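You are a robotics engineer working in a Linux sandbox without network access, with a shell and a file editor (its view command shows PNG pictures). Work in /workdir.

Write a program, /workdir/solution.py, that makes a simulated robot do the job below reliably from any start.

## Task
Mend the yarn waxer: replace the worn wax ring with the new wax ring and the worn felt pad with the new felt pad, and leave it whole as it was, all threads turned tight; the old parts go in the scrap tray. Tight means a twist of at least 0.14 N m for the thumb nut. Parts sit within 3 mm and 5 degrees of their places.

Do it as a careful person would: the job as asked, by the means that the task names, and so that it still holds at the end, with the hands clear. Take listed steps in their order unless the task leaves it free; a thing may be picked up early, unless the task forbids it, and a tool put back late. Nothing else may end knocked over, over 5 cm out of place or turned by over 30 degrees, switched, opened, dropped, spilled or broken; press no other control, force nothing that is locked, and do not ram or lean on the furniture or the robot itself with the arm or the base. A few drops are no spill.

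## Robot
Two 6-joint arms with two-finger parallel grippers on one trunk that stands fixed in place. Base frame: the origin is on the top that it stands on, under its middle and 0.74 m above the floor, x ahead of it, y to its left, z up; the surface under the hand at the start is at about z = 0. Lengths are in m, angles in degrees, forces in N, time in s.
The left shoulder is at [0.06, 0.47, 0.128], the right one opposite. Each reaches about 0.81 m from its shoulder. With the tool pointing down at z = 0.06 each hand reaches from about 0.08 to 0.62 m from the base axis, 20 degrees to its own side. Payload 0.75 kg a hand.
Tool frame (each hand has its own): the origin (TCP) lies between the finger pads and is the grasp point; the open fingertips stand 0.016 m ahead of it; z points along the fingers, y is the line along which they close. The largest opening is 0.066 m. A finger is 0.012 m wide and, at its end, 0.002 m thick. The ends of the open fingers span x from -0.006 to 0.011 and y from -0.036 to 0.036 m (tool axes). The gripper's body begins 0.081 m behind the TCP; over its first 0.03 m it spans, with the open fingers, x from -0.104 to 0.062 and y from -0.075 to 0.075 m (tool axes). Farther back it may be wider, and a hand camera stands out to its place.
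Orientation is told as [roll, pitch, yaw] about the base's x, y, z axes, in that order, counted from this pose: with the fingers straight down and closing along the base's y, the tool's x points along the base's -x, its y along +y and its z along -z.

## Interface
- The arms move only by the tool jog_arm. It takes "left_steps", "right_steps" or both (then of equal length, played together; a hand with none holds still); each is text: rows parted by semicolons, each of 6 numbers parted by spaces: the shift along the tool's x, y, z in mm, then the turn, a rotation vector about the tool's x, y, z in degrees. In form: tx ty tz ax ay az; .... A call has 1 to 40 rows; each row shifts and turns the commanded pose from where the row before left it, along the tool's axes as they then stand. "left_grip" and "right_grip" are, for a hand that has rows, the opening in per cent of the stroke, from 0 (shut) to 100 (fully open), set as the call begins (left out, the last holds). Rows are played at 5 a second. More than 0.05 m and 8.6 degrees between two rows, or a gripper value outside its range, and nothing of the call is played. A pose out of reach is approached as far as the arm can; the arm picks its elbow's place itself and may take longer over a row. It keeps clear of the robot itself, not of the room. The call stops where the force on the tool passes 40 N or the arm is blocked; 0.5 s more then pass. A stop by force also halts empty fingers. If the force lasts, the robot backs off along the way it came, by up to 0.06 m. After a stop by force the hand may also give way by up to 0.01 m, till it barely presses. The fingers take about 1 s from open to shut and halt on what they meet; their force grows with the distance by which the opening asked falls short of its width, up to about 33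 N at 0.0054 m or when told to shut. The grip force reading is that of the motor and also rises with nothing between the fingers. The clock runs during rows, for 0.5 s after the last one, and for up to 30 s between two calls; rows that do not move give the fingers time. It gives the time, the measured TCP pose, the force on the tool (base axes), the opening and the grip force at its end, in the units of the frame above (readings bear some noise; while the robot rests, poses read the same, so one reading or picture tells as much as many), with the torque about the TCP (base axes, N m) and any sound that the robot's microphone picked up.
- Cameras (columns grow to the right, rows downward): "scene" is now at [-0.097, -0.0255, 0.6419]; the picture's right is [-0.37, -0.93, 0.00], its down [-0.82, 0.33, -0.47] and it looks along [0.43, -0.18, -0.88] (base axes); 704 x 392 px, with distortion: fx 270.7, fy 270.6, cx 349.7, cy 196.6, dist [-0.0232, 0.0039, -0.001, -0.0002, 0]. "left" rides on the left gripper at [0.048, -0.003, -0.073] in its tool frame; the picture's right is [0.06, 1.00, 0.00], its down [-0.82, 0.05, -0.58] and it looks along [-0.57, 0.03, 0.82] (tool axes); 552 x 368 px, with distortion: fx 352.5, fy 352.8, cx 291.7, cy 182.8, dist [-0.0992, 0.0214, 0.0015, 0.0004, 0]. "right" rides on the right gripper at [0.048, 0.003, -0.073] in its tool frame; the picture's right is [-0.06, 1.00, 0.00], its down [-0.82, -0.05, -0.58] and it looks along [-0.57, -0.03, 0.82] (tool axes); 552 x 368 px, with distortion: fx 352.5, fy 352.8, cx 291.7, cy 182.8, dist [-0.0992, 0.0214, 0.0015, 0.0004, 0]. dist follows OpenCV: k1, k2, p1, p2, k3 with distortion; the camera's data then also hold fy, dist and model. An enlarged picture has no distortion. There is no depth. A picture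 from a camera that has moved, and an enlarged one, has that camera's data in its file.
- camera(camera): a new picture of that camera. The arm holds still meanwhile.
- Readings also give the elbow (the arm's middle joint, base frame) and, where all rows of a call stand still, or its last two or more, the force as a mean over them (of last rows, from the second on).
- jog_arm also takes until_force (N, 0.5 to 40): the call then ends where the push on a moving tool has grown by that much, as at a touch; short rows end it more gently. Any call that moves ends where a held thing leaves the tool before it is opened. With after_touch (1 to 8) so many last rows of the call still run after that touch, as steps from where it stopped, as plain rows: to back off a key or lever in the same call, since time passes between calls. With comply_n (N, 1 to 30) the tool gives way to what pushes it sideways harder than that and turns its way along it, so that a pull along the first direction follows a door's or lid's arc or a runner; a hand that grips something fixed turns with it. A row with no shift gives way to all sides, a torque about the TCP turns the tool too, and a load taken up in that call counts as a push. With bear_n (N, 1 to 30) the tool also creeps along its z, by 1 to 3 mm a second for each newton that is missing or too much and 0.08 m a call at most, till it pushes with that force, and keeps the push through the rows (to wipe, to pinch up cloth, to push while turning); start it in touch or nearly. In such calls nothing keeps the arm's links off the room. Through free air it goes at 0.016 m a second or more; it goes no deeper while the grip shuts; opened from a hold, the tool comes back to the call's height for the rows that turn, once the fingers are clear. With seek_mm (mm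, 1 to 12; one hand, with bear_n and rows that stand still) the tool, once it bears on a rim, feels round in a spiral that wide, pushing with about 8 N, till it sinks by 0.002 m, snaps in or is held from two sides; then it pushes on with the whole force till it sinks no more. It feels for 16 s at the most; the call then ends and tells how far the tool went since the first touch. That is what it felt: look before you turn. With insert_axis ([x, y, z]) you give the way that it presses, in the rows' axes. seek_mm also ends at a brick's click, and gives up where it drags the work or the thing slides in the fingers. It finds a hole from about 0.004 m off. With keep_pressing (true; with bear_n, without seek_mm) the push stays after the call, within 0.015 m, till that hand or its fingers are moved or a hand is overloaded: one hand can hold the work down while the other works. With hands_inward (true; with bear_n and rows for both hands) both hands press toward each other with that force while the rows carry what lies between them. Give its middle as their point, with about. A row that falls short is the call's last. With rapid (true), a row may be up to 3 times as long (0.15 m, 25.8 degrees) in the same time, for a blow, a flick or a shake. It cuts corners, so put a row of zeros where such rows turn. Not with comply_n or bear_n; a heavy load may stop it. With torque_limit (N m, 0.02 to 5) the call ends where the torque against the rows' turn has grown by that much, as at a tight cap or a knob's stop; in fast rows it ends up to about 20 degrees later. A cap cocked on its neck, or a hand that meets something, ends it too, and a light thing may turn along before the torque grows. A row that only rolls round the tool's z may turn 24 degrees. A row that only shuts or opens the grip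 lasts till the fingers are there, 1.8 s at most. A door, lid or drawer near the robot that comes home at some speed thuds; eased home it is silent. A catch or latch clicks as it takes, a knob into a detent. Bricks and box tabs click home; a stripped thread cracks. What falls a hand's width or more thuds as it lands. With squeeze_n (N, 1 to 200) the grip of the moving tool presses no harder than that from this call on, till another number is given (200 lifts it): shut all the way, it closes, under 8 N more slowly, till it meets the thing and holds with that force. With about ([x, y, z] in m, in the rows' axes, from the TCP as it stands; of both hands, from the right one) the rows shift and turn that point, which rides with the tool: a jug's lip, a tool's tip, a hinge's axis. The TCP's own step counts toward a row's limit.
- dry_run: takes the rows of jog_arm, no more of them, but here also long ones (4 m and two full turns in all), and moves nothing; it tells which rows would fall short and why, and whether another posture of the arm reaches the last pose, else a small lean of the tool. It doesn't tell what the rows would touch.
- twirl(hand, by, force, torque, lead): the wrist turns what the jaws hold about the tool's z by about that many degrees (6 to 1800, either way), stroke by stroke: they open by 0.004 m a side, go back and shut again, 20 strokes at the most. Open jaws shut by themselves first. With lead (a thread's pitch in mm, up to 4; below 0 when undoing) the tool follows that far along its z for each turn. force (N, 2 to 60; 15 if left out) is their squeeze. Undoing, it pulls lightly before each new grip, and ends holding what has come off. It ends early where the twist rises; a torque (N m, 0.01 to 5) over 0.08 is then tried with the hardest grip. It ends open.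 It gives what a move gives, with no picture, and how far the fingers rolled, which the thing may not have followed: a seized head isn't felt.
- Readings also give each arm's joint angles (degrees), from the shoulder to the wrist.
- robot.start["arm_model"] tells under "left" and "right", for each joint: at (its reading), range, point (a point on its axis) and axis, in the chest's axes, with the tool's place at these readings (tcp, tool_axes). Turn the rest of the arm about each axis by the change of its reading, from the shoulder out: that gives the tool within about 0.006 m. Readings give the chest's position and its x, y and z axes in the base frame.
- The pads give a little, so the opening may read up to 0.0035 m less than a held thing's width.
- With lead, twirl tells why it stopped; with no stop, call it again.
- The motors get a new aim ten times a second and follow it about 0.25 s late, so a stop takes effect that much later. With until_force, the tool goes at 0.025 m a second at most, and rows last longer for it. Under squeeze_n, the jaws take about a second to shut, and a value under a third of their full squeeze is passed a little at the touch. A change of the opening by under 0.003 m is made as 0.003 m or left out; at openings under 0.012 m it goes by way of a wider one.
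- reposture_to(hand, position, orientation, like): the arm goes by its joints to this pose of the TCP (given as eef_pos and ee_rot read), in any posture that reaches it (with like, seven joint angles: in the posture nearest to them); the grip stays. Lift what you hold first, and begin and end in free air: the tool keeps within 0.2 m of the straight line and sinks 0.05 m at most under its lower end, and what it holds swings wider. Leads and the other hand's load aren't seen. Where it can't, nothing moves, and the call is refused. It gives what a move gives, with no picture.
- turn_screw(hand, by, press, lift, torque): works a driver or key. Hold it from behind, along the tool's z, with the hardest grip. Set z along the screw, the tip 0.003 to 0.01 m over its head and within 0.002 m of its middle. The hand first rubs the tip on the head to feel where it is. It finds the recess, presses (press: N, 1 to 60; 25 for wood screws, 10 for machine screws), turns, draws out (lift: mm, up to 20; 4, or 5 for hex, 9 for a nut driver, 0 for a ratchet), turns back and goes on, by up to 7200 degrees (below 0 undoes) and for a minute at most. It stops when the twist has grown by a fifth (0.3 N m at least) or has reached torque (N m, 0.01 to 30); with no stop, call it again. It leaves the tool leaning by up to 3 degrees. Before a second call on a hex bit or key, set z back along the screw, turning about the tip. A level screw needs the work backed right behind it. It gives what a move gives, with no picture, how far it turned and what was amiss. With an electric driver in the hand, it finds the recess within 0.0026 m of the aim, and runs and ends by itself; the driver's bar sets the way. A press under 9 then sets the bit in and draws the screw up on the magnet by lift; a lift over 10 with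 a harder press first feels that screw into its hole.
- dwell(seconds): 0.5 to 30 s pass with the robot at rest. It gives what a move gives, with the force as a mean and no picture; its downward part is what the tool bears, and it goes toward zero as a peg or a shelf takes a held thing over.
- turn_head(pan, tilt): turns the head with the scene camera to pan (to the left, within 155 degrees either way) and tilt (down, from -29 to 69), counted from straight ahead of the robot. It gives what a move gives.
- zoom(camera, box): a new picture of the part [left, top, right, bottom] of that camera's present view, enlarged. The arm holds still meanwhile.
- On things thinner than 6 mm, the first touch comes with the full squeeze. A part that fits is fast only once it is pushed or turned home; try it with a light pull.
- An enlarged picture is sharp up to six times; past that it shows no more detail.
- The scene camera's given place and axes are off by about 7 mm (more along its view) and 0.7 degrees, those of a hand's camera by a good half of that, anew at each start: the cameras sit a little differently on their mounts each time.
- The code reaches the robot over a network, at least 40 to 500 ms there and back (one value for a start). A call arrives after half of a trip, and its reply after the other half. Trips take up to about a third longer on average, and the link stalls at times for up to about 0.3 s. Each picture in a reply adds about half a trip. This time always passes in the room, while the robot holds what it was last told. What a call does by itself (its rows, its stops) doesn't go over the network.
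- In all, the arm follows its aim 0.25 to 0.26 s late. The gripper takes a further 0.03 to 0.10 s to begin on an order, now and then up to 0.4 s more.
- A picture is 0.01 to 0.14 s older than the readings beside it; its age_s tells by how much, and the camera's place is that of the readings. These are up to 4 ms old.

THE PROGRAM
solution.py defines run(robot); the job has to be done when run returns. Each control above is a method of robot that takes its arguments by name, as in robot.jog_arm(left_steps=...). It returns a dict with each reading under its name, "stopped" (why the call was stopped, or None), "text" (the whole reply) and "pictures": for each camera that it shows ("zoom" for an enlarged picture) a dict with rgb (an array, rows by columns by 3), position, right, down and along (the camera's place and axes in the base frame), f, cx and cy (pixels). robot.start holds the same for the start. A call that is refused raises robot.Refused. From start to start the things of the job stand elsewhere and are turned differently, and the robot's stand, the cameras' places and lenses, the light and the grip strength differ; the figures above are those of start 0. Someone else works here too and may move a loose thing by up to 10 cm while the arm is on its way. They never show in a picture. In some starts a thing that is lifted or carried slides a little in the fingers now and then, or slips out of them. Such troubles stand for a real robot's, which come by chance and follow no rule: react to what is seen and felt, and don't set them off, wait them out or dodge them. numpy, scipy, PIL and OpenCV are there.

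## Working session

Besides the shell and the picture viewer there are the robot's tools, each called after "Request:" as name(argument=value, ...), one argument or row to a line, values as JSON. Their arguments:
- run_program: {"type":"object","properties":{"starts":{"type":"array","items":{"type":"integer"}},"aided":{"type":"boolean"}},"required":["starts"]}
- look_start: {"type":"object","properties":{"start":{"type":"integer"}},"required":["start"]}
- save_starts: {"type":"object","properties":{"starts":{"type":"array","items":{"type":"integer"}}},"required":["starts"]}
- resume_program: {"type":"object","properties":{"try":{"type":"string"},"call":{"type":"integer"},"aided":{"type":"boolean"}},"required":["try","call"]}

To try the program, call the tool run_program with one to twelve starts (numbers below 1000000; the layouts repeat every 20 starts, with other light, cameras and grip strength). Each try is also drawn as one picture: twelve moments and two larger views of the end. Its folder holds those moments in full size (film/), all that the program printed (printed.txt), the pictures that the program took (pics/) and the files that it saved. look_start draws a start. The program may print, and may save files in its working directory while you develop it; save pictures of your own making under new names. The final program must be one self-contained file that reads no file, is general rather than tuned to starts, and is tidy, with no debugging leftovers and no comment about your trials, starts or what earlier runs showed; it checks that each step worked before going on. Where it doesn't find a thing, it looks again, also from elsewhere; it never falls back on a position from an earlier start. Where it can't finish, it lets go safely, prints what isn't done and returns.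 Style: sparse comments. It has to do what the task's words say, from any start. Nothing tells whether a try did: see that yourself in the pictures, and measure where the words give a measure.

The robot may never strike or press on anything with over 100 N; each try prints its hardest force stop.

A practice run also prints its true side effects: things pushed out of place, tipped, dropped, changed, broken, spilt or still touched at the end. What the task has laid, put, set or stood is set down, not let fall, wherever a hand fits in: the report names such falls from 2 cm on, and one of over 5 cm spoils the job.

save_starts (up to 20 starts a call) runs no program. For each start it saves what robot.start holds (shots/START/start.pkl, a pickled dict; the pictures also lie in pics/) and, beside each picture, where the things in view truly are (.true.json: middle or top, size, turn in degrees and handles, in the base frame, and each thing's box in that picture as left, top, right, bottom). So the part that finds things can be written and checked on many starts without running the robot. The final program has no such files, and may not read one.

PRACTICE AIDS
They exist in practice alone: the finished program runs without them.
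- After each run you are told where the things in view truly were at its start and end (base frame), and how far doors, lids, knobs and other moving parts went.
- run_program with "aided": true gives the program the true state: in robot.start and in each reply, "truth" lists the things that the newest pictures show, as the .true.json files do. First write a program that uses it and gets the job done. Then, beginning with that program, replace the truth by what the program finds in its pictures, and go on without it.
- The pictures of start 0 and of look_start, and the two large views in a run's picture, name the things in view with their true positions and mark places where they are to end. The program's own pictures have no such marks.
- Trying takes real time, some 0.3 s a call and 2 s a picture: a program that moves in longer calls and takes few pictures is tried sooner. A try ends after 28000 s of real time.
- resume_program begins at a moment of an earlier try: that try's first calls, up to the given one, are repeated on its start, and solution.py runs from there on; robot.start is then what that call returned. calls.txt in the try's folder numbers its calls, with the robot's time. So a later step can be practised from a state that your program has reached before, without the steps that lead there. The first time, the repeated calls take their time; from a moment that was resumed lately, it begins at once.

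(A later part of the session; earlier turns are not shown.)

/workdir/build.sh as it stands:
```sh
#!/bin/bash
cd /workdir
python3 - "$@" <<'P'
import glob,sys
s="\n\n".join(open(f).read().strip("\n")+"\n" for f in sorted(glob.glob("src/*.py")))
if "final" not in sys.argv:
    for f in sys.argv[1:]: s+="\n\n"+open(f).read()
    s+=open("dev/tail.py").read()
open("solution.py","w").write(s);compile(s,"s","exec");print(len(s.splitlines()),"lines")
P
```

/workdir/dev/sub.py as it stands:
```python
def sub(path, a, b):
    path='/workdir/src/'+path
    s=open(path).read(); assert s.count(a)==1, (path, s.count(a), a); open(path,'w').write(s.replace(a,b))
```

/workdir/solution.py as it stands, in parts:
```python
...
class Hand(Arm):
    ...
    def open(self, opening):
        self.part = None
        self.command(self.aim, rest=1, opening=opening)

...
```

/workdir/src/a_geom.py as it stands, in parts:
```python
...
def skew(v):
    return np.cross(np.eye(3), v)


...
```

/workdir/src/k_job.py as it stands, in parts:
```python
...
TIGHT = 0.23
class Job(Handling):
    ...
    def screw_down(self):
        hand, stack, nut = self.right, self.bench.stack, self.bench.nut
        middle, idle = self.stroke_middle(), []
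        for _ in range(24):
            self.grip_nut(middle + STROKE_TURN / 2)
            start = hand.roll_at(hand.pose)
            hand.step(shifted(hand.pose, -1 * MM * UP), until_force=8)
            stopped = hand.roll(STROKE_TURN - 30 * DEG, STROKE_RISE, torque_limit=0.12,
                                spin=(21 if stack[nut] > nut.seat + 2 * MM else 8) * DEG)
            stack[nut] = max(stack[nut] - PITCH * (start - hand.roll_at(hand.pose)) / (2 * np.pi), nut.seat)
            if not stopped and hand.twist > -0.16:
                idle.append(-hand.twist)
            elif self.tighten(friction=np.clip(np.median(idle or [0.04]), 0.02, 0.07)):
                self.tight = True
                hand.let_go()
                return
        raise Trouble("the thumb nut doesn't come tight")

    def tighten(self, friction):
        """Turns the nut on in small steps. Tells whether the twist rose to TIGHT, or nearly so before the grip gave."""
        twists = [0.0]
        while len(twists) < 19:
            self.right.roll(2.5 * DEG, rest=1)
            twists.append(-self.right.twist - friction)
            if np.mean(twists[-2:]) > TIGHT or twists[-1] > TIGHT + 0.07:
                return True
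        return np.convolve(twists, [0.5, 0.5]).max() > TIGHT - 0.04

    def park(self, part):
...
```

```bash
cd /workdir && ./build.sh final && awk 'length>120' solution.py | wc -l && python3 - <<'P'
import ast,re,collections
s=open('/workdir/solution.py').read()
t=ast.parse(s)
names=set()
for n in ast.walk(t):
    if isinstance(n,(ast.FunctionDef,ast.ClassDef)): names.add(n.name)
    if isinstance(n,ast.Name) and isinstance(n.ctx,ast.Store): names.add(n.id)
    if isinstance(n,ast.Attribute) and isinstance(n.ctx,ast.Store): names.add(n.attr)
    if isinstance(n,ast.arg): names.add(n.arg)
loads=collections.Counter()
for n in ast.walk(t):
    if isinstance(n,ast.Name) and isinstance(n.ctx,ast.Load): loads[n.id]+=1
    if isinstance(n,ast.Attribute) and isinstance(n.ctx,ast.Load): loads[n.attr]+=1
print([n for n in names if not loads[n]])
P
python3 -m pyflakes solution.py 2>&1 | head; grep -n "open(\|pickle\|truth" solution.py | head
```

```text
1724 lines
0
['_', 'skew', 'run']
python3.13: No module named pyflakes
961:                self.open(2 * part.radius + (6 + attempt) * MM)
971:    def open(self, opening):
982:        self.open(2 * self.part.radius + 0.012)
1523:            hand.open(0.042)
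1663:                hand.open(2 * part.radius + 0.012)
```

Request:
run_program(
  starts=[200,201,202,203,204,205,206,207,208,209],
)

```text
start 200: the program ran to its end; ended at 904 s after 560 calls; force stops 0; side effects: none; picture: runs/056_start200/film.png
truly, at the start (base frame, m): yarn waxer middle [0.232, -0.053, 0.054], turned -66.0 degrees; porcelain disc middle [0.232, -0.053, 0.039], turned -66.0 degrees; wax ring middle [0.263, 0.159, 0.02], turned 143.0 degrees; porcelain disc middle [0.232, -0.053, 0.064], turned -66.0 degrees; felt pad middle [0.18, 0.205, 0.017], turned -45.0 degrees; brass weight middle [0.232, -0.053, 0.086], turned -66.0 degrees; thumb nut middle [0.232, -0.053, 0.105], turned -66.0 degrees; worn felt pad middle [0.232, -0.053, 0.073], turned -66.0 degrees; scrap tray top [0.344, -0.312, 0.004], turned -83.0 degrees; scrap tray middle [0.344, -0.312, 0.011], turned -83.0 degrees; waxer parts board middle [0.288, 0.201, 0.006], turned -84.0 degrees; leaflet middle [0.552, -0.024, 0.133], turned -87.0 degrees
truly, at the end (base frame, m): yarn waxer middle [0.232, -0.054, 0.054], turned -66.0 degrees; porcelain disc middle [0.232, -0.054, 0.039], turned -67.0 degrees; porcelain disc middle [0.232, -0.054, 0.064], turned -69.0 degrees; felt pad middle [0.232, -0.054, 0.073], turned 79.0 degrees; brass weight middle [0.232, -0.054, 0.086], turned -62.0 degrees; thumb nut middle [0.232, -0.054, 0.105], turned 29.0 degrees; worn wax ring middle [0.333, -0.336, 0.012], turned -90.0 degrees; worn felt pad middle [0.34, -0.291, 0.009], turned -57.0 degrees; scrap tray top [0.344, -0.312, 0.004], turned -83.0 degrees; scrap tray middle [0.344, -0.312, 0.011], turned -83.0 degrees; waxer parts board middle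 [0.288, 0.201, 0.006], turned -84.0 degrees

start 201: the program ran to its end; ended at 894 s after 556 calls; force stops 0; side effects: none; picture: runs/056_start201/film.png
truly, at the start (base frame, m): yarn waxer middle [0.156, -0.09, 0.054], turned -99.0 degrees; porcelain disc middle [0.156, -0.09, 0.039], turned -99.0 degrees; wax ring middle [0.133, 0.153, 0.02], turned -90.0 degrees; porcelain disc middle [0.156, -0.09, 0.064], turned -99.0 degrees; felt pad middle [0.214, 0.185, 0.017], turned -132.0 degrees; brass weight middle [0.156, -0.09, 0.086], turned -99.0 degrees; thumb nut middle [0.156, -0.09, 0.105], turned -99.0 degrees; worn felt pad middle [0.156, -0.09, 0.073], turned -99.0 degrees; scrap tray top [0.218, -0.33, 0.004], turned -60.0 degrees; scrap tray middle [0.218, -0.33, 0.011], turned -60.0 degrees; leaflet middle [0.502, -0.116, 0.133], turned -92.0 degrees; waxer parts board middle [0.229, 0.171, 0.006], turned -101.0 degrees
truly, at the end (base frame, m): yarn waxer middle [0.156, -0.09, 0.054], turned -99.0 degrees; porcelain disc middle [0.156, -0.09, 0.039], turned -98.0 degrees; porcelain disc middle [0.156, -0.09, 0.064], turned -89.0 degrees; felt pad middle [0.156, -0.09, 0.073], turned -123.0 degrees; brass weight middle [0.156, -0.09, 0.086], turned -80.0 degrees; thumb nut middle [0.156, -0.09, 0.105], turned -142.0 degrees; worn wax ring middle [0.228, -0.352, 0.012], turned -83.0 degrees; worn felt pad middle [0.199, -0.313, 0.009], turned -107.0 degrees; scrap tray top [0.218, -0.331, 0.004], turned -60.0 degrees; scrap tray middle [0.218, -0.331, 0.011], turned -60.0 degrees; waxer parts board middle [0.229, 0.171, 0.006], turned -101.0 degrees; leaflet middle [0.502, -0.116, 0.133], turned -92.0 degrees

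start 202: the program ran to its end; ended at 836 s after 556 calls; force stops 0; side effects: none; picture: runs/056_start202/film.png
truly, at the start (base frame, m): yarn waxer middle [0.307, -0.087, 0.054], turned -93.0 degrees; porcelain disc middle [0.307, -0.087, 0.039], turned -93.0 degrees; wax ring middle [0.265, 0.207, 0.02], turned -88.0 degrees; porcelain disc middle [0.307, -0.087, 0.064], turned -93.0 degrees; felt pad middle [0.197, 0.245, 0.017], turned 179.0 degrees; brass weight middle [0.307, -0.087, 0.086], turned -93.0 degrees; thumb nut middle [0.307, -0.087, 0.105], turned -93.0 degrees; worn wax ring middle [0.307, -0.087, 0.052], turned -93.0 degrees; worn felt pad middle [0.307, -0.087, 0.073], turned -93.0 degrees; scrap tray top [0.285, -0.337, 0.004], turned -95.0 degrees; leaflet middle [0.518, -0.152, 0.133], turned -100.0 degrees; waxer parts board middle [0.272, 0.242, 0.006], turned -98.0 degrees; scrap tray middle [0.285, -0.337, 0.011], turned -95.0 degrees
truly, at the end (base frame, m): yarn waxer middle [0.306, -0.087, 0.054], turned -93.0 degrees; porcelain disc middle [0.306, -0.087, 0.039], turned -94.0 degrees; wax ring middle [0.306, -0.087, 0.052], turned -154.0 degrees; porcelain disc middle [0.306, -0.088, 0.064], turned -109.0 degrees; felt pad middle [0.306, -0.088, 0.073], turned 142.0 degrees; brass weight middle [0.306, -0.088, 0.086], turned -101.0 degrees; thumb nut middle [0.306, -0.087, 0.105], turned 9.0 degrees; worn wax ring middle [0.264, -0.363, 0.012], turned -120.0 degrees; worn felt pad middle [0.284, -0.317, 0.009], turned -95.0 degrees; scrap tray top [0.285, -0.337, 0.004], turned -95.0 degrees; scrap tray middle [0.285, -0.337, 0.011], turned -95.0 degrees; waxer parts board middle [0.272,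 0.242, 0.006], turned -98.0 degrees; leaflet middle [0.518, -0.152, 0.133], turned -100.0 degrees

start 203: the program ran to its end; ended at 1019 s after 626 calls; force stops 0; side effects: none; picture: runs/056_start203/film.png
truly, at the start (base frame, m): yarn waxer middle [0.219, -0.12, 0.054], turned -106.0 degrees; porcelain disc middle [0.219, -0.12, 0.039], turned -106.0 degrees; wax ring middle [0.17, 0.129, 0.02], turned 136.0 degrees; porcelain disc middle [0.219, -0.12, 0.064], turned -106.0 degrees; felt pad middle [0.262, 0.141, 0.017], turned 138.0 degrees; brass weight middle [0.219, -0.12, 0.086], turned -106.0 degrees; thumb nut middle [0.219, -0.12, 0.105], turned -106.0 degrees; worn felt pad middle [0.219, -0.12, 0.073], turned -106.0 degrees; scrap tray top [0.218, -0.345, 0.004], turned -83.0 degrees; leaflet middle [0.431, -0.123, 0.133], turned -90.0 degrees; scrap tray middle [0.218, -0.345, 0.011], turned -83.0 degrees; waxer parts board middle [0.198, 0.15, 0.006], turned -89.0 degrees
truly, at the end (base frame, m): yarn waxer middle [0.219, -0.12, 0.054], turned -106.0 degrees; porcelain disc middle [0.219, -0.12, 0.039], turned -105.0 degrees; wax ring middle [0.219, -0.12, 0.052], turned 169.0 degrees; porcelain disc middle [0.219, -0.12, 0.064], turned 99.0 degrees; felt pad middle [0.219, -0.12, 0.073], turned 39.0 degrees; brass weight middle [0.219, -0.12, 0.086], turned -93.0 degrees; thumb nut middle [0.219, -0.12, 0.105], turned -159.0 degrees; worn wax ring middle [0.202, -0.373, 0.012], turned -122.0 degrees; worn felt pad middle [0.21, -0.323, 0.009], turned -104.0 degrees; scrap tray top [0.218, -0.346, 0.004], turned -83.0 degrees; scrap tray middle [0.218, -0.346, 0.011], turned -83.0 degrees; leaflet middle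 [0.431, -0.123, 0.133], turned -90.0 degrees; waxer parts board middle [0.198, 0.15, 0.006], turned -89.0 degrees
Trouble: the porcelain disc slipped out of the fingers
Trouble: the porcelain disc slipped out of the fingers
Trouble: the porcelain disc slipped out of the fingers

start 204: the program ran to its end; ended at 845 s after 554 calls; force stops 0; side effects: none; picture: runs/056_start204/film.png
truly, at the start (base frame, m): yarn waxer middle [0.247, -0.046, 0.054], turned -107.0 degrees; porcelain disc middle [0.247, -0.046, 0.039], turned -107.0 degrees; wax ring middle [0.167, 0.246, 0.02], turned 174.0 degrees; porcelain disc middle [0.247, -0.046, 0.064], turned -107.0 degrees; felt pad middle [0.215, 0.211, 0.017], turned -118.0 degrees; brass weight middle [0.247, -0.046, 0.086], turned -107.0 degrees; thumb nut middle [0.247, -0.046, 0.105], turned -107.0 degrees; worn felt pad middle [0.247, -0.046, 0.073], turned -107.0 degrees; scrap tray top [0.246, -0.34, 0.004], turned -95.0 degrees; waxer parts board middle [0.231, 0.206, 0.006], turned -96.0 degrees; leaflet middle [0.478, -0.033, 0.133], turned -92.0 degrees; scrap tray middle [0.246, -0.34, 0.011], turned -95.0 degrees
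truly, at the end (base frame, m): yarn waxer middle [0.246, -0.046, 0.054], turned -107.0 degrees; porcelain disc middle [0.246, -0.046, 0.039], turned -106.0 degrees; wax ring middle [0.246, -0.046, 0.052], turned 91.0 degrees; porcelain disc middle [0.246, -0.047, 0.064], turned -39.0 degrees; felt pad middle [0.246, -0.046, 0.073], turned 154.0 degrees; brass weight middle [0.246, -0.047, 0.086], turned -91.0 degrees; thumb nut middle [0.246, -0.046, 0.105], turned -59.0 degrees; worn wax ring middle [0.255, -0.363, 0.012], turned -109.0 degrees; worn felt pad middle [0.239, -0.321, 0.009], turned -140.0 degrees; scrap tray top [0.245, -0.341, 0.004], turned -95.0 degrees; scrap tray middle [0.245, -0.341, 0.011], turned -95.0 degrees; waxer parts board middle [0.231, 0.206, 0.006], turned -96.0 degrees

start 205: the program ran to its end; ended at 968 s after 554 calls; force stops 0; side effects: none; picture: runs/056_start205/film.png
truly, at the start (base frame, m): yarn waxer middle [0.26, 0.006, 0.054], turned -71.0 degrees; porcelain disc middle [0.26, 0.006, 0.039], turned -71.0 degrees; wax ring middle [0.247, 0.226, 0.02], turned -114.0 degrees; porcelain disc middle [0.26, 0.006, 0.064], turned -71.0 degrees; felt pad middle [0.417, 0.214, 0.017], turned -16.0 degrees; brass weight middle [0.26, 0.006, 0.086], turned -71.0 degrees; thumb nut middle [0.26, 0.006, 0.105], turned -71.0 degrees; scrap tray top [0.33, -0.267, 0.004], turned -87.0 degrees; waxer parts board middle [0.346, 0.273, 0.006], turned -87.0 degrees; scrap tray middle [0.33, -0.267, 0.011], turned -87.0 degrees; leaflet middle [0.606, -0.034, 0.133], turned -88.0 degrees
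truly, at the end (base frame, m): yarn waxer middle [0.262, 0.005, 0.054], turned -69.0 degrees; porcelain disc middle [0.262, 0.005, 0.039], turned -69.0 degrees; porcelain disc middle [0.262, 0.005, 0.064], turned -84.0 degrees; felt pad middle [0.262, 0.005, 0.073], turned 5.0 degrees; brass weight middle [0.262, 0.005, 0.086], turned -78.0 degrees; thumb nut middle [0.262, 0.005, 0.105], turned -52.0 degrees; worn wax ring middle [0.327, -0.244, 0.012], turned -76.0 degrees; worn felt pad middle [0.325, -0.297, 0.009], turned -75.0 degrees; scrap tray top [0.33, -0.267, 0.004], turned -87.0 degrees; scrap tray middle [0.33, -0.267, 0.011], turned -87.0 degrees; waxer parts board middle [0.346, 0.273, 0.006], turned -87.0 degrees
Trouble: the brass weight slipped out of the fingers
Trouble: the brass weight slipped out of the fingers

start 206: the program ran to its end; ended at 757 s after 522 calls; force stops 0; side effects: none; picture: runs/056_start206/film.png
truly, at the start (base frame, m): yarn waxer middle [0.14, -0.02, 0.054], turned -77.0 degrees; porcelain disc middle [0.14, -0.02, 0.039], turned -77.0 degrees; wax ring middle [0.188, 0.223, 0.02], turned -39.0 degrees; porcelain disc middle [0.14, -0.02, 0.064], turned -77.0 degrees; felt pad middle [0.288, 0.212, 0.017], turned 121.0 degrees; brass weight middle [0.14, -0.02, 0.086], turned -77.0 degrees; thumb nut middle [0.14, -0.02, 0.105], turned -77.0 degrees; scrap tray top [0.209, -0.273, 0.004], turned -108.0 degrees; leaflet middle [0.497, -0.079, 0.133], turned -84.0 degrees; waxer parts board middle [0.217, 0.26, 0.006], turned -73.0 degrees; scrap tray middle [0.209, -0.273, 0.011], turned -108.0 degrees
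truly, at the end (base frame, m): yarn waxer middle [0.14, -0.02, 0.054], turned -77.0 degrees; porcelain disc middle [0.14, -0.019, 0.039], turned -78.0 degrees; porcelain disc middle [0.14, -0.02, 0.064], turned -85.0 degrees; felt pad middle [0.14, -0.02, 0.073], turned 77.0 degrees; brass weight middle [0.14, -0.02, 0.086], turned -78.0 degrees; thumb nut middle [0.14, -0.02, 0.105], turned 23.0 degrees; worn wax ring middle [0.199, -0.3, 0.012], turned -113.0 degrees; worn felt pad middle [0.214, -0.253, 0.009], turned -112.0 degrees; scrap tray top [0.209, -0.274, 0.004], turned -108.0 degrees; scrap tray middle [0.209, -0.274, 0.011], turned -108.0 degrees; waxer parts board middle [0.217, 0.26, 0.006], turned -73.0 degrees; leaflet middle [0.497, -0.079, 0.133], turned -84.0 degrees
Trouble: the porcelain disc slipped out of the fingers

start 207: the program ran to its end; ended at 791 s after 518 calls; force stops 0; side effects: none; picture: runs/056_start207/film.png
truly, at the start (base frame, m): yarn waxer middle [0.205, -0.153, 0.054], turned -141.0 degrees; porcelain disc middle [0.205, -0.153, 0.039], turned -141.0 degrees; wax ring middle [0.146, 0.056, 0.02], turned -47.0 degrees; porcelain disc middle [0.205, -0.153, 0.064], turned -141.0 degrees; felt pad middle [0.212, 0.154, 0.017], turned -109.0 degrees; brass weight middle [0.205, -0.153, 0.086], turned -141.0 degrees; thumb nut middle [0.205, -0.153, 0.105], turned -141.0 degrees; scrap tray top [0.236, -0.427, 0.004], turned -93.0 degrees; scrap tray middle [0.236, -0.427, 0.011], turned -93.0 degrees; leaflet middle [0.494, -0.116, 0.133], turned -95.0 degrees
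truly, at the end (base frame, m): yarn waxer middle [0.205, -0.153, 0.054], turned -141.0 degrees; porcelain disc middle [0.205, -0.153, 0.039], turned -140.0 degrees; wax ring middle [0.205, -0.153, 0.052], turned -57.0 degrees; porcelain disc middle [0.205, -0.153, 0.064], turned -140.0 degrees; felt pad middle [0.205, -0.153, 0.073], turned -59.0 degrees; brass weight middle [0.205, -0.153, 0.086], turned -138.0 degrees; thumb nut middle [0.205, -0.153, 0.105], turned 143.0 degrees; worn wax ring middle [0.24, -0.408, 0.012], turned -172.0 degrees; worn felt pad middle [0.232, -0.457, 0.009], turned 158.0 degrees; scrap tray top [0.239, -0.431, 0.004], turned -93.0 degrees; scrap tray middle [0.239, -0.431, 0.011], turned -93.0 degrees; leaflet middle [0.494, -0.116, 0.133], turned -95.0 degrees; waxer parts board middle [0.242, 0.123, 0.006], turned -94.0 degrees

start 208: the program ran to its end; ended at 860 s after 585 calls; force stops 0; side effects: none; picture: runs/056_start208/film.png
truly, at the start (base frame, m): yarn waxer middle [0.235, -0.049, 0.054], turned -72.0 degrees; porcelain disc middle [0.235, -0.049, 0.039], turned -72.0 degrees; wax ring middle [0.322, 0.203, 0.02], turned 91.0 degrees; porcelain disc middle [0.235, -0.049, 0.064], turned -72.0 degrees; felt pad middle [0.376, 0.203, 0.017], turned -30.0 degrees; brass weight middle [0.235, -0.049, 0.086], turned -72.0 degrees; thumb nut middle [0.235, -0.049, 0.105], turned -72.0 degrees; worn felt pad middle [0.235, -0.049, 0.073], turned -72.0 degrees; scrap tray top [0.361, -0.349, 0.004], turned -95.0 degrees; waxer parts board middle [0.337, 0.203, 0.006], turned -91.0 degrees; scrap tray middle [0.361, -0.349, 0.011], turned -95.0 degrees; leaflet middle [0.588, -0.028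, 0.133], turned -88.0 degrees
truly, at the end (base frame, m): yarn waxer middle [0.235, -0.049, 0.054], turned -72.0 degrees; porcelain disc middle [0.235, -0.049, 0.039], turned -73.0 degrees; wax ring middle [0.235, -0.049, 0.052], turned 68.0 degrees; porcelain disc middle [0.235, -0.049, 0.064], turned -69.0 degrees; felt pad middle [0.235, -0.049, 0.073], turned -90.0 degrees; brass weight middle [0.235, -0.049, 0.086], turned -77.0 degrees; thumb nut middle [0.235, -0.049, 0.105], turned 82.0 degrees; worn wax ring middle [0.345, -0.373, 0.012], turned -93.0 degrees; worn felt pad middle [0.359, -0.328, 0.009], turned -93.0 degrees; scrap tray top [0.361, -0.35, 0.004], turned -95.0 degrees; scrap tray middle [0.361, -0.35, 0.011], turned -95.0 degrees; waxer parts board middle [0.337, 0.203, 0.006], turned -91.0 degrees

start 209: the program ran to its end; ended at 913 s after 549 calls; force stops 0; side effects: none; picture: runs/056_start209/film.png
truly, at the start (base frame, m): yarn waxer middle [0.345, -0.089, 0.054], turned -81.0 degrees; porcelain disc middle [0.345, -0.089, 0.039], turned -81.0 degrees; wax ring middle [0.207, 0.18, 0.02], turned -176.0 degrees; porcelain disc middle [0.345, -0.089, 0.064], turned -81.0 degrees; felt pad middle [0.315, 0.181, 0.017], turned 137.0 degrees; brass weight middle [0.345, -0.089, 0.086], turned -81.0 degrees; thumb nut middle [0.345, -0.089, 0.105], turned -81.0 degrees; worn wax ring middle [0.345, -0.089, 0.052], turned -81.0 degrees; worn felt pad middle [0.345, -0.089, 0.073], turned -81.0 degrees; scrap tray top [0.263, -0.303, 0.004], turned -84.0 degrees; waxer parts board middle [0.279, 0.212, 0.006], turned -97.0 degrees; scrap tray middle [0.263, -0.303, 0.011], turned -84.0 degrees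; leaflet middle [0.551, -0.144, 0.133], turned -92.0 degrees
truly, at the end (base frame, m): yarn waxer middle [0.345, -0.09, 0.054], turned -81.0 degrees; porcelain disc middle [0.345, -0.089, 0.039], turned -81.0 degrees; wax ring middle [0.345, -0.089, 0.052], turned 148.0 degrees; porcelain disc middle [0.345, -0.09, 0.064], turned -84.0 degrees; felt pad middle [0.345, -0.089, 0.073], turned 62.0 degrees; brass weight middle [0.345, -0.09, 0.086], turned -79.0 degrees; thumb nut middle [0.345, -0.09, 0.105], turned -131.0 degrees; worn wax ring middle [0.249, -0.333, 0.012], turned -90.0 degrees; worn felt pad middle [0.26, -0.279, 0.009], turned -98.0 degrees; scrap tray top [0.263, -0.302, 0.004], turned -84.0 degrees; scrap tray middle [0.263, -0.302, 0.011], turned -84.0 degrees; waxer parts board middle [0.279, 0.212, 0.006], turned -97.0 degrees; leaflet middle [0.551, -0.144, 0.133], turned -92.0 degrees
```

```bash
cd /workdir && ls runs | tail -12 && grep -n "skew" solution.py src/*.py; cat runs/056_start205/printed.txt; tail -25 runs/056_start205/calls.txt | cut -c1-200
```

```text
054_start115
055_start103
056_start200
056_start201
056_start202
056_start203
056_start204
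056_start205
056_start206
056_start207
056_start208
056_start209
solution.py:51:def skew(v):
src/a_geom.py:51:def skew(v):
Trouble: the brass weight slipped out of the fingers
Trouble: the brass weight slipped out of the fingers
530 929.8 s jog_arm
531 932.0 s jog_arm
532 933.1 s jog_arm
533 934.0 s jog_arm
534 935.1 s jog_arm
535 936.9 s jog_arm
536 937.9 s jog_arm
537 943.6 s jog_arm
538 944.8 s jog_arm
539 946.0 s jog_arm
540 947.3 s jog_arm
541 948.5 s jog_arm
542 949.8 s jog_arm
543 951.0 s jog_arm
544 952.0 s jog_arm
545 953.4 s jog_arm
546 955.0 s jog_arm
547 956.1 s jog_arm
548 958.5 s jog_arm
549 958.8 s camera
550 962.0 s jog_arm
551 962.3 s camera
552 964.4 s jog_arm
553 964.7 s camera
554 967.9 s jog_arm
```

View /workdir/runs/056_start205/film.png

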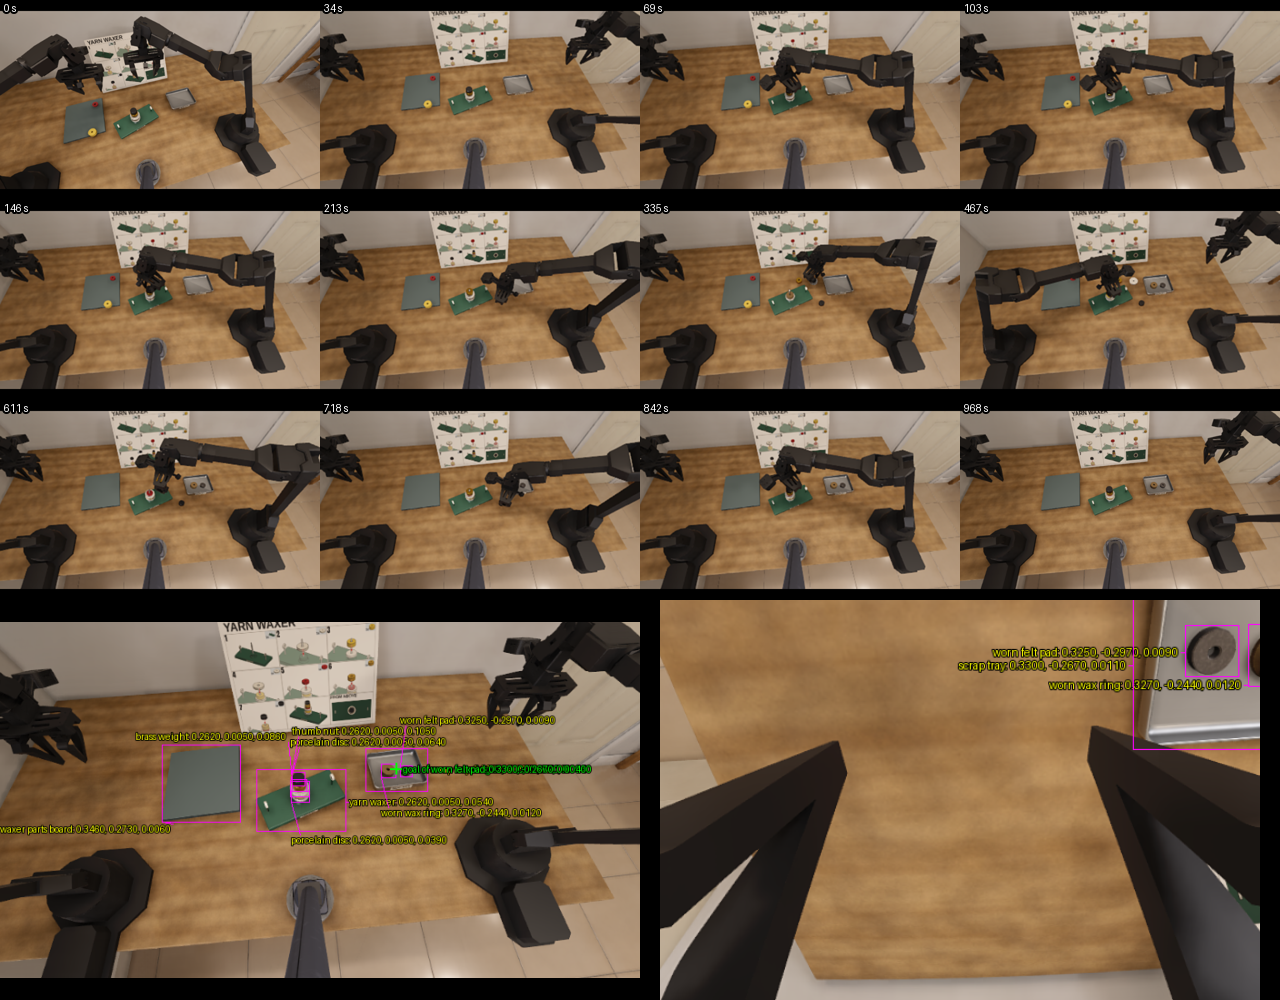

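```bash
cd /workdir && python3 - <<'P'
exec(open('/workdir/dev/sub.py').read())
sub('a_geom.py', '''def skew(v):
    return np.cross(np.eye(3), v)


''', '')
sub('k_job.py', '''                idle.append(-hand.twist)
            elif self.tighten(friction=np.clip(np.median(idle or [0.04]), 0.02, 0.07)):
                self.tight = True
''', '''                idle.append(-hand.twist)
                continue
            twist = self.tighten(friction=np.clip(np.median(idle or [0.04]), 0.02, 0.07))
            if twist > TIGHT - 0.04:
                print("The thumb nut is tightened with %.2f N m." % twist)
                self.tight = True
''')
sub('k_job.py', '''        """Turns the nut on in small steps. Tells whether the twist rose to TIGHT, or nearly so before the grip gave."""
''', '''        """Turns the nut on in small steps, till the twist is up to TIGHT or the grip gives. Gives the twist reached."""
''')
sub('k_job.py', '''                return True
        return np.convolve(twists, [0.5, 0.5]).max() > TIGHT - 0.04
''', '''                return max(twists[-2:])
        return np.convolve(twists, [0.5, 0.5]).max()
''')
P
./build.sh final && awk 'length>120' solution.py | wc -l && grep -n -A32 "def screw_down" solution.py && grep -n "#" solution.py && md5sum solution.py
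```

```text
1723 lines
0
1562:    def screw_down(self):
1563-        hand, stack, nut = self.right, self.bench.stack, self.bench.nut
1564-        middle, idle = self.stroke_middle(), []
1565-        for _ in range(24):
1566-            self.grip_nut(middle + STROKE_TURN / 2)
1567-            start = hand.roll_at(hand.pose)
1568-            hand.step(shifted(hand.pose, -1 * MM * UP), until_force=8)
1569-            stopped = hand.roll(STROKE_TURN - 30 * DEG, STROKE_RISE, torque_limit=0.12,
1570-                                spin=(21 if stack[nut] > nut.seat + 2 * MM else 8) * DEG)
1571-            stack[nut] = max(stack[nut] - PITCH * (start - hand.roll_at(hand.pose)) / (2 * np.pi), nut.seat)
1572-            if not stopped and hand.twist > -0.16:
1573-                idle.append(-hand.twist)
1574-                continue
1575-            twist = self.tighten(friction=np.clip(np.median(idle or [0.04]), 0.02, 0.07))
1576-            if twist > TIGHT - 0.04:
1577-                print("The thumb nut is tightened with %.2f N m." % twist)
1578-                self.tight = True
1579-                hand.let_go()
1580-                return
1581-        raise Trouble("the thumb nut doesn't come tight")
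1582-
1583-    def tighten(self, friction):
1584-        """Turns the nut on in small steps, till the twist is up to TIGHT or the grip gives. Gives the twist reached."""
1585-        twists = [0.0]
1586-        while len(twists) < 19:
1587-            self.right.roll(2.5 * DEG, rest=1)
1588-            twists.append(-self.right.twist - friction)
1589-            if np.mean(twists[-2:]) > TIGHT or twists[-1] > TIGHT + 0.07:
1590-                return max(twists[-2:])
1591-        return np.convolve(twists, [0.5, 0.5]).max()
1592-
1593-    def park(self, part):
1594-        """Sets a part aside. The worn felt would clamp the spindle in a grip, so it rides off on the disc."""
287:# Mixes of red, green and blue in which edges are sought. A single mix has to fall outward across the edge.
962:            if dent < 0:  # The fingertips are dragging on the table.
1349:        if part.soft:  # Felt yields till the fingertips bear, and these would drag the tray along as they open.
1368:        self.setbacks = Trouble, robot.Refused, ValueError  # The last is what a degenerate fit raises.
1389:            self.right.pitch = -8 * DEG  # An arm that is stretched out straight moves in jerks.
c4c3bf1cc9622eaa01c3b1badeb33c00  solution.py
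```

Request:
run_program(
  starts=[210,211,212,213,214,215,216,217,218,219],
)

```text
start 210: the program ran to its end; ended at 859 s after 552 calls; force stops 0; side effects: none; picture: runs/057_start210/film.png
truly, at the start (base frame, m): yarn waxer middle [0.197, -0.051, 0.054], turned -41.0 degrees; porcelain disc middle [0.197, -0.051, 0.039], turned -41.0 degrees; wax ring middle [0.228, 0.192, 0.02], turned 177.0 degrees; porcelain disc middle [0.197, -0.051, 0.064], turned -41.0 degrees; felt pad middle [0.406, 0.189, 0.017], turned 130.0 degrees; brass weight middle [0.197, -0.051, 0.086], turned -41.0 degrees; thumb nut middle [0.197, -0.051, 0.105], turned -41.0 degrees; worn felt pad middle [0.197, -0.051, 0.073], turned -41.0 degrees; scrap tray top [0.346, -0.301, 0.004], turned -70.0 degrees; waxer parts board middle [0.332, 0.267, 0.006], turned -91.0 degrees; scrap tray middle [0.346, -0.301, 0.011], turned -70.0 degrees; leaflet middle [0.595, 0.088, 0.133], turned -93.0 degrees
truly, at the end (base frame, m): yarn waxer middle [0.197, -0.051, 0.054], turned -41.0 degrees; porcelain disc middle [0.197, -0.051, 0.039], turned -41.0 degrees; wax ring middle [0.197, -0.051, 0.052], turned 118.0 degrees; porcelain disc middle [0.197, -0.051, 0.064], turned -36.0 degrees; felt pad middle [0.197, -0.051, 0.073], turned -177.0 degrees; brass weight middle [0.197, -0.051, 0.086], turned -39.0 degrees; thumb nut middle [0.197, -0.051, 0.105], turned 55.0 degrees; worn wax ring middle [0.334, -0.28, 0.012], turned -37.0 degrees; worn felt pad middle [0.35, -0.328, 0.009], turned -37.0 degrees; scrap tray top [0.346, -0.301, 0.004], turned -70.0 degrees; scrap tray middle [0.346, -0.301, 0.011], turned -70.0 degrees; waxer parts board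 middle [0.332, 0.267, 0.006], turned -91.0 degrees
Trouble: the new wax ring isn't where it was
The thumb nut is tightened with 0.26 N m.

start 211: the program ran to its end; ended at 786 s after 528 calls; force stops 0; side effects: none; picture: runs/057_start211/film.png
truly, at the start (base frame, m): yarn waxer middle [0.337, -0.121, 0.054], turned -79.0 degrees; porcelain disc middle [0.337, -0.121, 0.039], turned -79.0 degrees; wax ring middle [0.293, 0.199, 0.02], turned -111.0 degrees; porcelain disc middle [0.337, -0.121, 0.064], turned -79.0 degrees; felt pad middle [0.379, 0.242, 0.017], turned 165.0 degrees; brass weight middle [0.337, -0.121, 0.086], turned -79.0 degrees; thumb nut middle [0.337, -0.121, 0.105], turned -79.0 degrees; worn wax ring middle [0.337, -0.121, 0.052], turned -79.0 degrees; worn felt pad middle [0.337, -0.121, 0.073], turned -79.0 degrees; scrap tray top [0.309, -0.368, 0.004], turned -86.0 degrees; waxer parts board middle [0.332, 0.202, 0.006], turned -76.0 degrees; leaflet middle [0.556, -0.193, 0.133], turned -81.0 degrees; scrap tray middle [0.309, -0.368, 0.011], turned -86.0 degrees
truly, at the end (base frame, m): yarn waxer middle [0.337, -0.121, 0.054], turned -79.0 degrees; porcelain disc middle [0.337, -0.121, 0.039], turned -80.0 degrees; wax ring middle [0.337, -0.121, 0.052], turned -180.0 degrees; porcelain disc middle [0.337, -0.121, 0.064], turned -84.0 degrees; felt pad middle [0.337, -0.121, 0.073], turned 80.0 degrees; brass weight middle [0.337, -0.121, 0.086], turned -79.0 degrees; thumb nut middle [0.337, -0.121, 0.105], turned -141.0 degrees; worn wax ring middle [0.292, -0.397, 0.012], turned -90.0 degrees; worn felt pad middle [0.302, -0.346, 0.009], turned -67.0 degrees; scrap tray top [0.309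, -0.368, 0.004], turned -86.0 degrees; scrap tray middle [0.309, -0.368, 0.011], turned -86.0 degrees; waxer parts board middle [0.332, 0.202, 0.006], turned -76.0 degrees; leaflet middle [0.556, -0.193, 0.133], turned -81.0 degrees
The thumb nut is tightened with 0.36 N m.

start 212: the program ran to its end; ended at 849 s after 555 calls; force stops 0; side effects: none; picture: runs/057_start212/film.png
truly, at the start (base frame, m): yarn waxer middle [0.253, -0.028, 0.054], turned -103.0 degrees; porcelain disc middle [0.253, -0.028, 0.039], turned -103.0 degrees; wax ring middle [0.347, 0.214, 0.02], turned 107.0 degrees; porcelain disc middle [0.253, -0.028, 0.064], turned -103.0 degrees; felt pad middle [0.229, 0.268, 0.013], turned -104.0 degrees; brass weight middle [0.253, -0.028, 0.086], turned -103.0 degrees; thumb nut middle [0.253, -0.028, 0.105], turned -103.0 degrees; worn felt pad middle [0.253, -0.028, 0.073], turned -103.0 degrees; scrap tray top [0.303, -0.27, 0.004], turned -107.0 degrees; waxer parts board middle [0.345, 0.255, 0.006], turned -90.0 degrees; scrap tray middle [0.303, -0.27, 0.011], turned -107.0 degrees; leaflet middle [0.585, 0.035, 0.133], turned -85.0 degrees
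truly, at the end (base frame, m): yarn waxer middle [0.253, -0.028, 0.054], turned -103.0 degrees; porcelain disc middle [0.253, -0.028, 0.039], turned -102.0 degrees; porcelain disc middle [0.253, -0.029, 0.064], turned -98.0 degrees; felt pad middle [0.253, -0.029, 0.073], turned 132.0 degrees; brass weight middle [0.252, -0.029, 0.086], turned -89.0 degrees; thumb nut middle [0.253, -0.028, 0.105], turned -171.0 degrees; worn wax ring middle [0.291, -0.294, 0.012], turned -121.0 degrees; worn felt pad middle [0.308, -0.248, 0.009], turned -116.0 degrees; scrap tray top [0.304, -0.27, 0.004], turned -107.0 degrees; scrap tray middle [0.304, -0.27, 0.011], turned -107.0 degrees; waxer parts board middle [0.345, 0.255, 0.006], turned -90.0 degrees
The thumb nut is tightened with 0.29 N m.

start 213: the program ran to its end; ended at 885 s after 578 calls; force stops 0; side effects: none; picture: runs/057_start213/film.png
truly, at the start (base frame, m): yarn waxer middle [0.349, -0.011, 0.054], turned -97.0 degrees; porcelain disc middle [0.349, -0.011, 0.039], turned -97.0 degrees; wax ring middle [0.229, 0.171, 0.017], turned 132.0 degrees; porcelain disc middle [0.349, -0.011, 0.064], turned -97.0 degrees; felt pad middle [0.245, 0.281, 0.017], turned -46.0 degrees; brass weight middle [0.349, -0.011, 0.086], turned -97.0 degrees; thumb nut middle [0.349, -0.011, 0.105], turned -97.0 degrees; worn wax ring middle [0.349, -0.011, 0.052], turned -97.0 degrees; worn felt pad middle [0.349, -0.011, 0.073], turned -97.0 degrees; scrap tray top [0.315, -0.289, 0.004], turned -96.0 degrees; waxer parts board middle [0.345, 0.255, 0.006], turned -90.0 degrees; leaflet middle [0.557, -0.103, 0.133], turned -81.0 degrees; scrap tray middle [0.315, -0.289, 0.011], turned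 -96.0 degrees
truly, at the end (base frame, m): yarn waxer middle [0.349, -0.011, 0.054], turned -97.0 degrees; porcelain disc middle [0.349, -0.011, 0.039], turned -98.0 degrees; wax ring middle [0.349, -0.011, 0.052], turned 24.0 degrees; porcelain disc middle [0.349, -0.011, 0.064], turned -108.0 degrees; felt pad middle [0.349, -0.011, 0.073], turned -101.0 degrees; brass weight middle [0.349, -0.011, 0.086], turned -99.0 degrees; thumb nut middle [0.349, -0.011, 0.105], turned 158.0 degrees; worn wax ring middle [0.329, -0.314, 0.012], turned 159.0 degrees; worn felt pad middle [0.313, -0.267, 0.009], turned -113.0 degrees; scrap tray top [0.317, -0.287, 0.004], turned -97.0 degrees; scrap tray middle [0.317, -0.287, 0.011], turned -97.0 degrees; waxer parts board middle [0.345, 0.255, 0.006], turned -90.0 degrees
The thumb nut is tightened with 0.42 N m.

start 214: the program ran to its end; ended at 825 s after 558 calls; force stops 0; side effects: none; picture: runs/057_start214/film.png
truly, at the start (base frame, m): yarn waxer middle [0.177, -0.093, 0.054], turned -60.0 degrees; porcelain disc middle [0.177, -0.093, 0.039], turned -60.0 degrees; wax ring middle [0.171, 0.152, 0.02], turned -25.0 degrees; porcelain disc middle [0.177, -0.093, 0.064], turned -60.0 degrees; felt pad middle [0.252, 0.131, 0.017], turned -95.0 degrees; brass weight middle [0.177, -0.093, 0.086], turned -60.0 degrees; thumb nut middle [0.177, -0.093, 0.105], turned -60.0 degrees; scrap tray top [0.253, -0.38, 0.004], turned -92.0 degrees; waxer parts board middle [0.23, 0.17, 0.006], turned -101.0 degrees; leaflet middle [0.501, -0.112, 0.133], turned -88.0 degrees; scrap tray middle [0.253, -0.38, 0.011], turned -92.0 degrees
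truly, at the end (base frame, m): yarn waxer middle [0.177, -0.092, 0.054], turned -60.0 degrees; porcelain disc middle [0.177, -0.092, 0.039], turned -60.0 degrees; porcelain disc middle [0.176, -0.092, 0.064], turned -62.0 degrees; felt pad middle [0.177, -0.092, 0.073], turned -85.0 degrees; brass weight middle [0.177, -0.093, 0.086], turned -59.0 degrees; thumb nut middle [0.177, -0.092, 0.105], turned -122.0 degrees; worn wax ring middle [0.248, -0.405, 0.012], turned -74.0 degrees; worn felt pad middle [0.246, -0.357, 0.009], turned -72.0 degrees; scrap tray top [0.253, -0.38, 0.004], turned -92.0 degrees; scrap tray middle [0.253, -0.38, 0.011], turned -92.0 degrees; waxer parts board middle [0.23, 0.17, 0.006], turned -101.0 degrees; leaflet middle [0.501, -0.112, 0.133], turned -88.0 degrees
Trouble: the new felt pad slipped out of the fingers
The thumb nut is tightened with 0.43 N m.

start 215: the program ran to its end; ended at 864 s after 546 calls; force stops 0; side effects: none; picture: runs/057_start215/film.png
truly, at the start (base frame, m): yarn waxer middle [0.186, -0.174, 0.054], turned -129.0 degrees; porcelain disc middle [0.186, -0.174, 0.039], turned -129.0 degrees; wax ring middle [0.185, 0.125, 0.02], turned 125.0 degrees; porcelain disc middle [0.186, -0.174, 0.064], turned -129.0 degrees; felt pad middle [0.242, 0.077, 0.017], turned 106.0 degrees; brass weight middle [0.186, -0.174, 0.086], turned -129.0 degrees; thumb nut middle [0.186, -0.174, 0.105], turned -129.0 degrees; scrap tray top [0.234, -0.452, 0.004], turned -80.0 degrees; scrap tray middle [0.234, -0.452, 0.011], turned -80.0 degrees; leaflet middle [0.501, -0.214, 0.133], turned -87.0 degrees; waxer parts board middle [0.225, 0.107, 0.006], turned -97.0 degrees
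truly, at the end (base frame, m): yarn waxer middle [0.185, -0.176, 0.054], turned -129.0 degrees; porcelain disc middle [0.185, -0.176, 0.039], turned -129.0 degrees; wax ring middle [0.185, -0.176, 0.052], turned 174.0 degrees; porcelain disc middle [0.185, -0.176, 0.064], turned -113.0 degrees; felt pad middle [0.185, -0.176, 0.073], turned 128.0 degrees; brass weight middle [0.185, -0.176, 0.086], turned -135.0 degrees; thumb nut middle [0.185, -0.176, 0.105], turned -40.0 degrees; worn wax ring middle [0.224, -0.473, 0.012], turned 164.0 degrees; worn felt pad middle [0.24, -0.422, 0.009], turned -145.0 degrees; scrap tray top [0.234, -0.446, 0.004], turned -80.0 degrees; scrap tray middle [0.234, -0.446, 0.011], turned -80.0 degrees; leaflet middle [0.501, -0.214, 0.133], turned -87.0 degrees; waxer parts board middle [0.225, 0.107, 0.006], turned -97.0 degrees
The thumb nut is tightened with 0.25 N m.

start 216: the program ran to its end; ended at 909 s after 545 calls; force stops 0; side effects: none; picture: runs/057_start216/film.png
truly, at the start (base frame, m): yarn waxer middle [0.152, -0.166, 0.054], turned -49.0 degrees; porcelain disc middle [0.152, -0.166, 0.039], turned -49.0 degrees; wax ring middle [0.198, 0.061, 0.02], turned -143.0 degrees; porcelain disc middle [0.152, -0.166, 0.064], turned -49.0 degrees; felt pad middle [0.218, 0.138, 0.017], turned 62.0 degrees; brass weight middle [0.152, -0.166, 0.086], turned -49.0 degrees; thumb nut middle [0.152, -0.166, 0.105], turned -49.0 degrees; scrap tray top [0.274, -0.406, 0.004], turned -75.0 degrees; scrap tray middle [0.274, -0.406, 0.011], turned -75.0 degrees; leaflet middle [0.481, -0.125, 0.133], turned -92.0 degrees
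truly, at the end (base frame, m): yarn waxer middle [0.152, -0.166, 0.054], turned -49.0 degrees; porcelain disc middle [0.152, -0.166, 0.039], turned -49.0 degrees; wax ring middle [0.151, -0.166, 0.052], turned -147.0 degrees; porcelain disc middle [0.152, -0.167, 0.064], turned -64.0 degrees; felt pad middle [0.152, -0.166, 0.073], turned -107.0 degrees; brass weight middle [0.152, -0.166, 0.086], turned -27.0 degrees; thumb nut middle [0.152, -0.166, 0.105], turned -118.0 degrees; worn wax ring middle [0.296, -0.423, 0.012], turned -136.0 degrees; worn felt pad middle [0.262, -0.382, 0.009], turned -53.0 degrees; scrap tray top [0.275, -0.402, 0.004], turned -75.0 degrees; scrap tray middle [0.275, -0.402, 0.011], turned -75.0 degrees; leaflet middle [0.481, -0.125, 0.133], turned -92.0 degrees; waxer parts board middle [0.245, 0.105, 0.006], turned -90.0 degrees
The thumb nut is tightened with 0.35 N m.

start 217: the program ran to its end; ended at 527 s after 298 calls; force stops 0; side effects: none; picture: runs/057_start217/film.png
truly, at the start (base frame, m): yarn waxer middle [0.183, -0.05, 0.054], turned -112.0 degrees; porcelain disc middle [0.183, -0.05, 0.039], turned -112.0 degrees; wax ring middle [0.279, 0.25, 0.02], turned 46.0 degrees; porcelain disc middle [0.183, -0.05, 0.064], turned -112.0 degrees; felt pad middle [0.234, 0.184, 0.017], turned -154.0 degrees; brass weight middle [0.183, -0.05, 0.086], turned -112.0 degrees; thumb nut middle [0.183, -0.05, 0.105], turned -112.0 degrees; scrap tray top [0.278, -0.347, 0.004], turned -76.0 degrees; waxer parts board middle [0.297, 0.226, 0.006], turned -93.0 degrees; leaflet middle [0.546, -0.078, 0.133], turned -84.0 degrees; scrap tray middle [0.278, -0.347, 0.011], turned -76.0 degrees
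truly, at the end (base frame, m): yarn waxer middle [0.183, -0.05, 0.054], turned -112.0 degrees; porcelain disc middle [0.183, -0.05, 0.04], turned -113.0 degrees; wax ring middle [0.279, 0.25, 0.02], turned 46.0 degrees; porcelain disc middle [0.234, -0.205, 0.005], turned -128.0 degrees; felt pad middle [0.234, 0.184, 0.017], turned -154.0 degrees; brass weight middle [0.265, -0.146, 0.008], turned -141.0 degrees; thumb nut middle [0.296, -0.097, 0.01], turned -174.0 degrees; worn wax ring middle [0.183, -0.05, 0.052], turned -113.0 degrees; worn felt pad middle [0.272, -0.325, 0.009], turned -128.0 degrees; scrap tray top [0.284, -0.348, 0.004], turned -76.0 degrees; scrap tray middle [0.284, -0.348, 0.011], turned -76.0 degrees; waxer parts board middle [0.297, 0.226, 0.006], turned -93.0 degrees
Trouble: the worn felt pad can't be seen in the tray
Trouble: the worn felt pad can't be seen in the tray
Trouble: the worn felt pad can't be seen in the tray
Trouble: the worn felt pad can't be seen in the tray
Trouble: the worn felt pad can't be seen in the tray
Trouble: the worn felt pad can't be seen in the tray
Giving up: the worn felt pad can't be brought to its place
Not done: put the worn felt pad in the scrap tray
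Not done: put the worn wax ring in the scrap tray
Not done: put on the new wax ring
Not done: put on the porcelain disc
Not done: put on the new felt pad
Not done: put on the brass weight
Not done: turn the thumb nut tight
Not done: see that the worn felt pad is still in the scrap tray
Not done: see that the worn wax ring is still in the scrap tray

start 218: the program ran to its end; ended at 973 s after 540 calls; force stops 0; side effects: none; picture: runs/057_start218/film.png
truly, at the start (base frame, m): yarn waxer middle [0.313, -0.077, 0.054], turned -69.0 degrees; porcelain disc middle [0.313, -0.077, 0.039], turned -69.0 degrees; wax ring middle [0.179, 0.185, 0.02], turned -3.0 degrees; porcelain disc middle [0.313, -0.077, 0.064], turned -69.0 degrees; felt pad middle [0.267, 0.162, 0.017], turned 24.0 degrees; brass weight middle [0.313, -0.077, 0.086], turned -69.0 degrees; thumb nut middle [0.313, -0.077, 0.105], turned -69.0 degrees; worn wax ring middle [0.313, -0.077, 0.052], turned -69.0 degrees; worn felt pad middle [0.313, -0.077, 0.073], turned -69.0 degrees; scrap tray top [0.34, -0.308, 0.004], turned -105.0 degrees; scrap tray middle [0.34, -0.308, 0.011], turned -105.0 degrees; waxer parts board middle [0.28, 0.185, 0.006], turned -103.0 degrees; leaflet middle [0.56, -0.059, 0.133], turned -93.0 degrees
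truly, at the end (base frame, m): yarn waxer middle [0.312, -0.077, 0.054], turned -68.0 degrees; porcelain disc middle [0.313, -0.077, 0.039], turned -70.0 degrees; wax ring middle [0.312, -0.077, 0.052], turned -60.0 degrees; porcelain disc middle [0.312, -0.077, 0.064], turned -75.0 degrees; felt pad middle [0.312, -0.077, 0.073], turned -10.0 degrees; brass weight middle [0.312, -0.077, 0.086], turned -55.0 degrees; thumb nut middle [0.312, -0.077, 0.105], turned -123.0 degrees; worn wax ring middle [0.339, -0.278, 0.012], turned -82.0 degrees; worn felt pad middle [0.328, -0.329, 0.009], turned -67.0 degrees; scrap tray top [0.334, -0.303, 0.004], turned -105.0 degrees; scrap tray middle [0.334, -0.303, 0.011], turned -105.0 degrees; waxer parts board middle [0.28, 0.185, 0.006], turned -103.0 degrees
The thumb nut is tightened with 0.25 N m.

start 219: the program ran to its end; ended at 950 s after 571 calls; force stops 0; side effects: none; picture: runs/057_start219/film.png
truly, at the start (base frame, m): yarn waxer middle [0.191, -0.03, 0.054], turned -108.0 degrees; porcelain disc middle [0.191, -0.03, 0.039], turned -108.0 degrees; wax ring middle [0.361, 0.245, 0.02], turned 115.0 degrees; porcelain disc middle [0.191, -0.03, 0.064], turned -108.0 degrees; felt pad middle [0.259, 0.236, 0.017], turned -105.0 degrees; brass weight middle [0.191, -0.03, 0.086], turned -108.0 degrees; thumb nut middle [0.191, -0.03, 0.105], turned -108.0 degrees; worn felt pad middle [0.191, -0.03, 0.073], turned -108.0 degrees; scrap tray top [0.334, -0.295, 0.004], turned -97.0 degrees; leaflet middle [0.541, -0.104, 0.133], turned -88.0 degrees; waxer parts board middle [0.294, 0.239, 0.006], turned -88.0 degrees; scrap tray middle [0.334, -0.295, 0.011], turned -97.0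 degrees
truly, at the end (base frame, m): yarn waxer middle [0.191, -0.034, 0.054], turned -109.0 degrees; porcelain disc middle [0.19, -0.034, 0.039], turned -108.0 degrees; porcelain disc middle [0.191, -0.034, 0.064], turned -108.0 degrees; felt pad middle [0.191, -0.034, 0.073], turned -3.0 degrees; brass weight middle [0.19, -0.034, 0.086], turned -108.0 degrees; thumb nut middle [0.191, -0.034, 0.105], turned -4.0 degrees; worn wax ring middle [0.342, -0.322, 0.012], turned 127.0 degrees; worn felt pad middle [0.334, -0.275, 0.009], turned -120.0 degrees; scrap tray top [0.335, -0.294, 0.004], turned -97.0 degrees; scrap tray middle [0.335, -0.294, 0.011], turned -97.0 degrees; waxer parts board middle [0.294, 0.239, 0.006], turned -88.0 degrees; leaflet middle [0.541, -0.104, 0.133], turned -88.0 degrees
The thumb nut is tightened with 0.25 N m.
```

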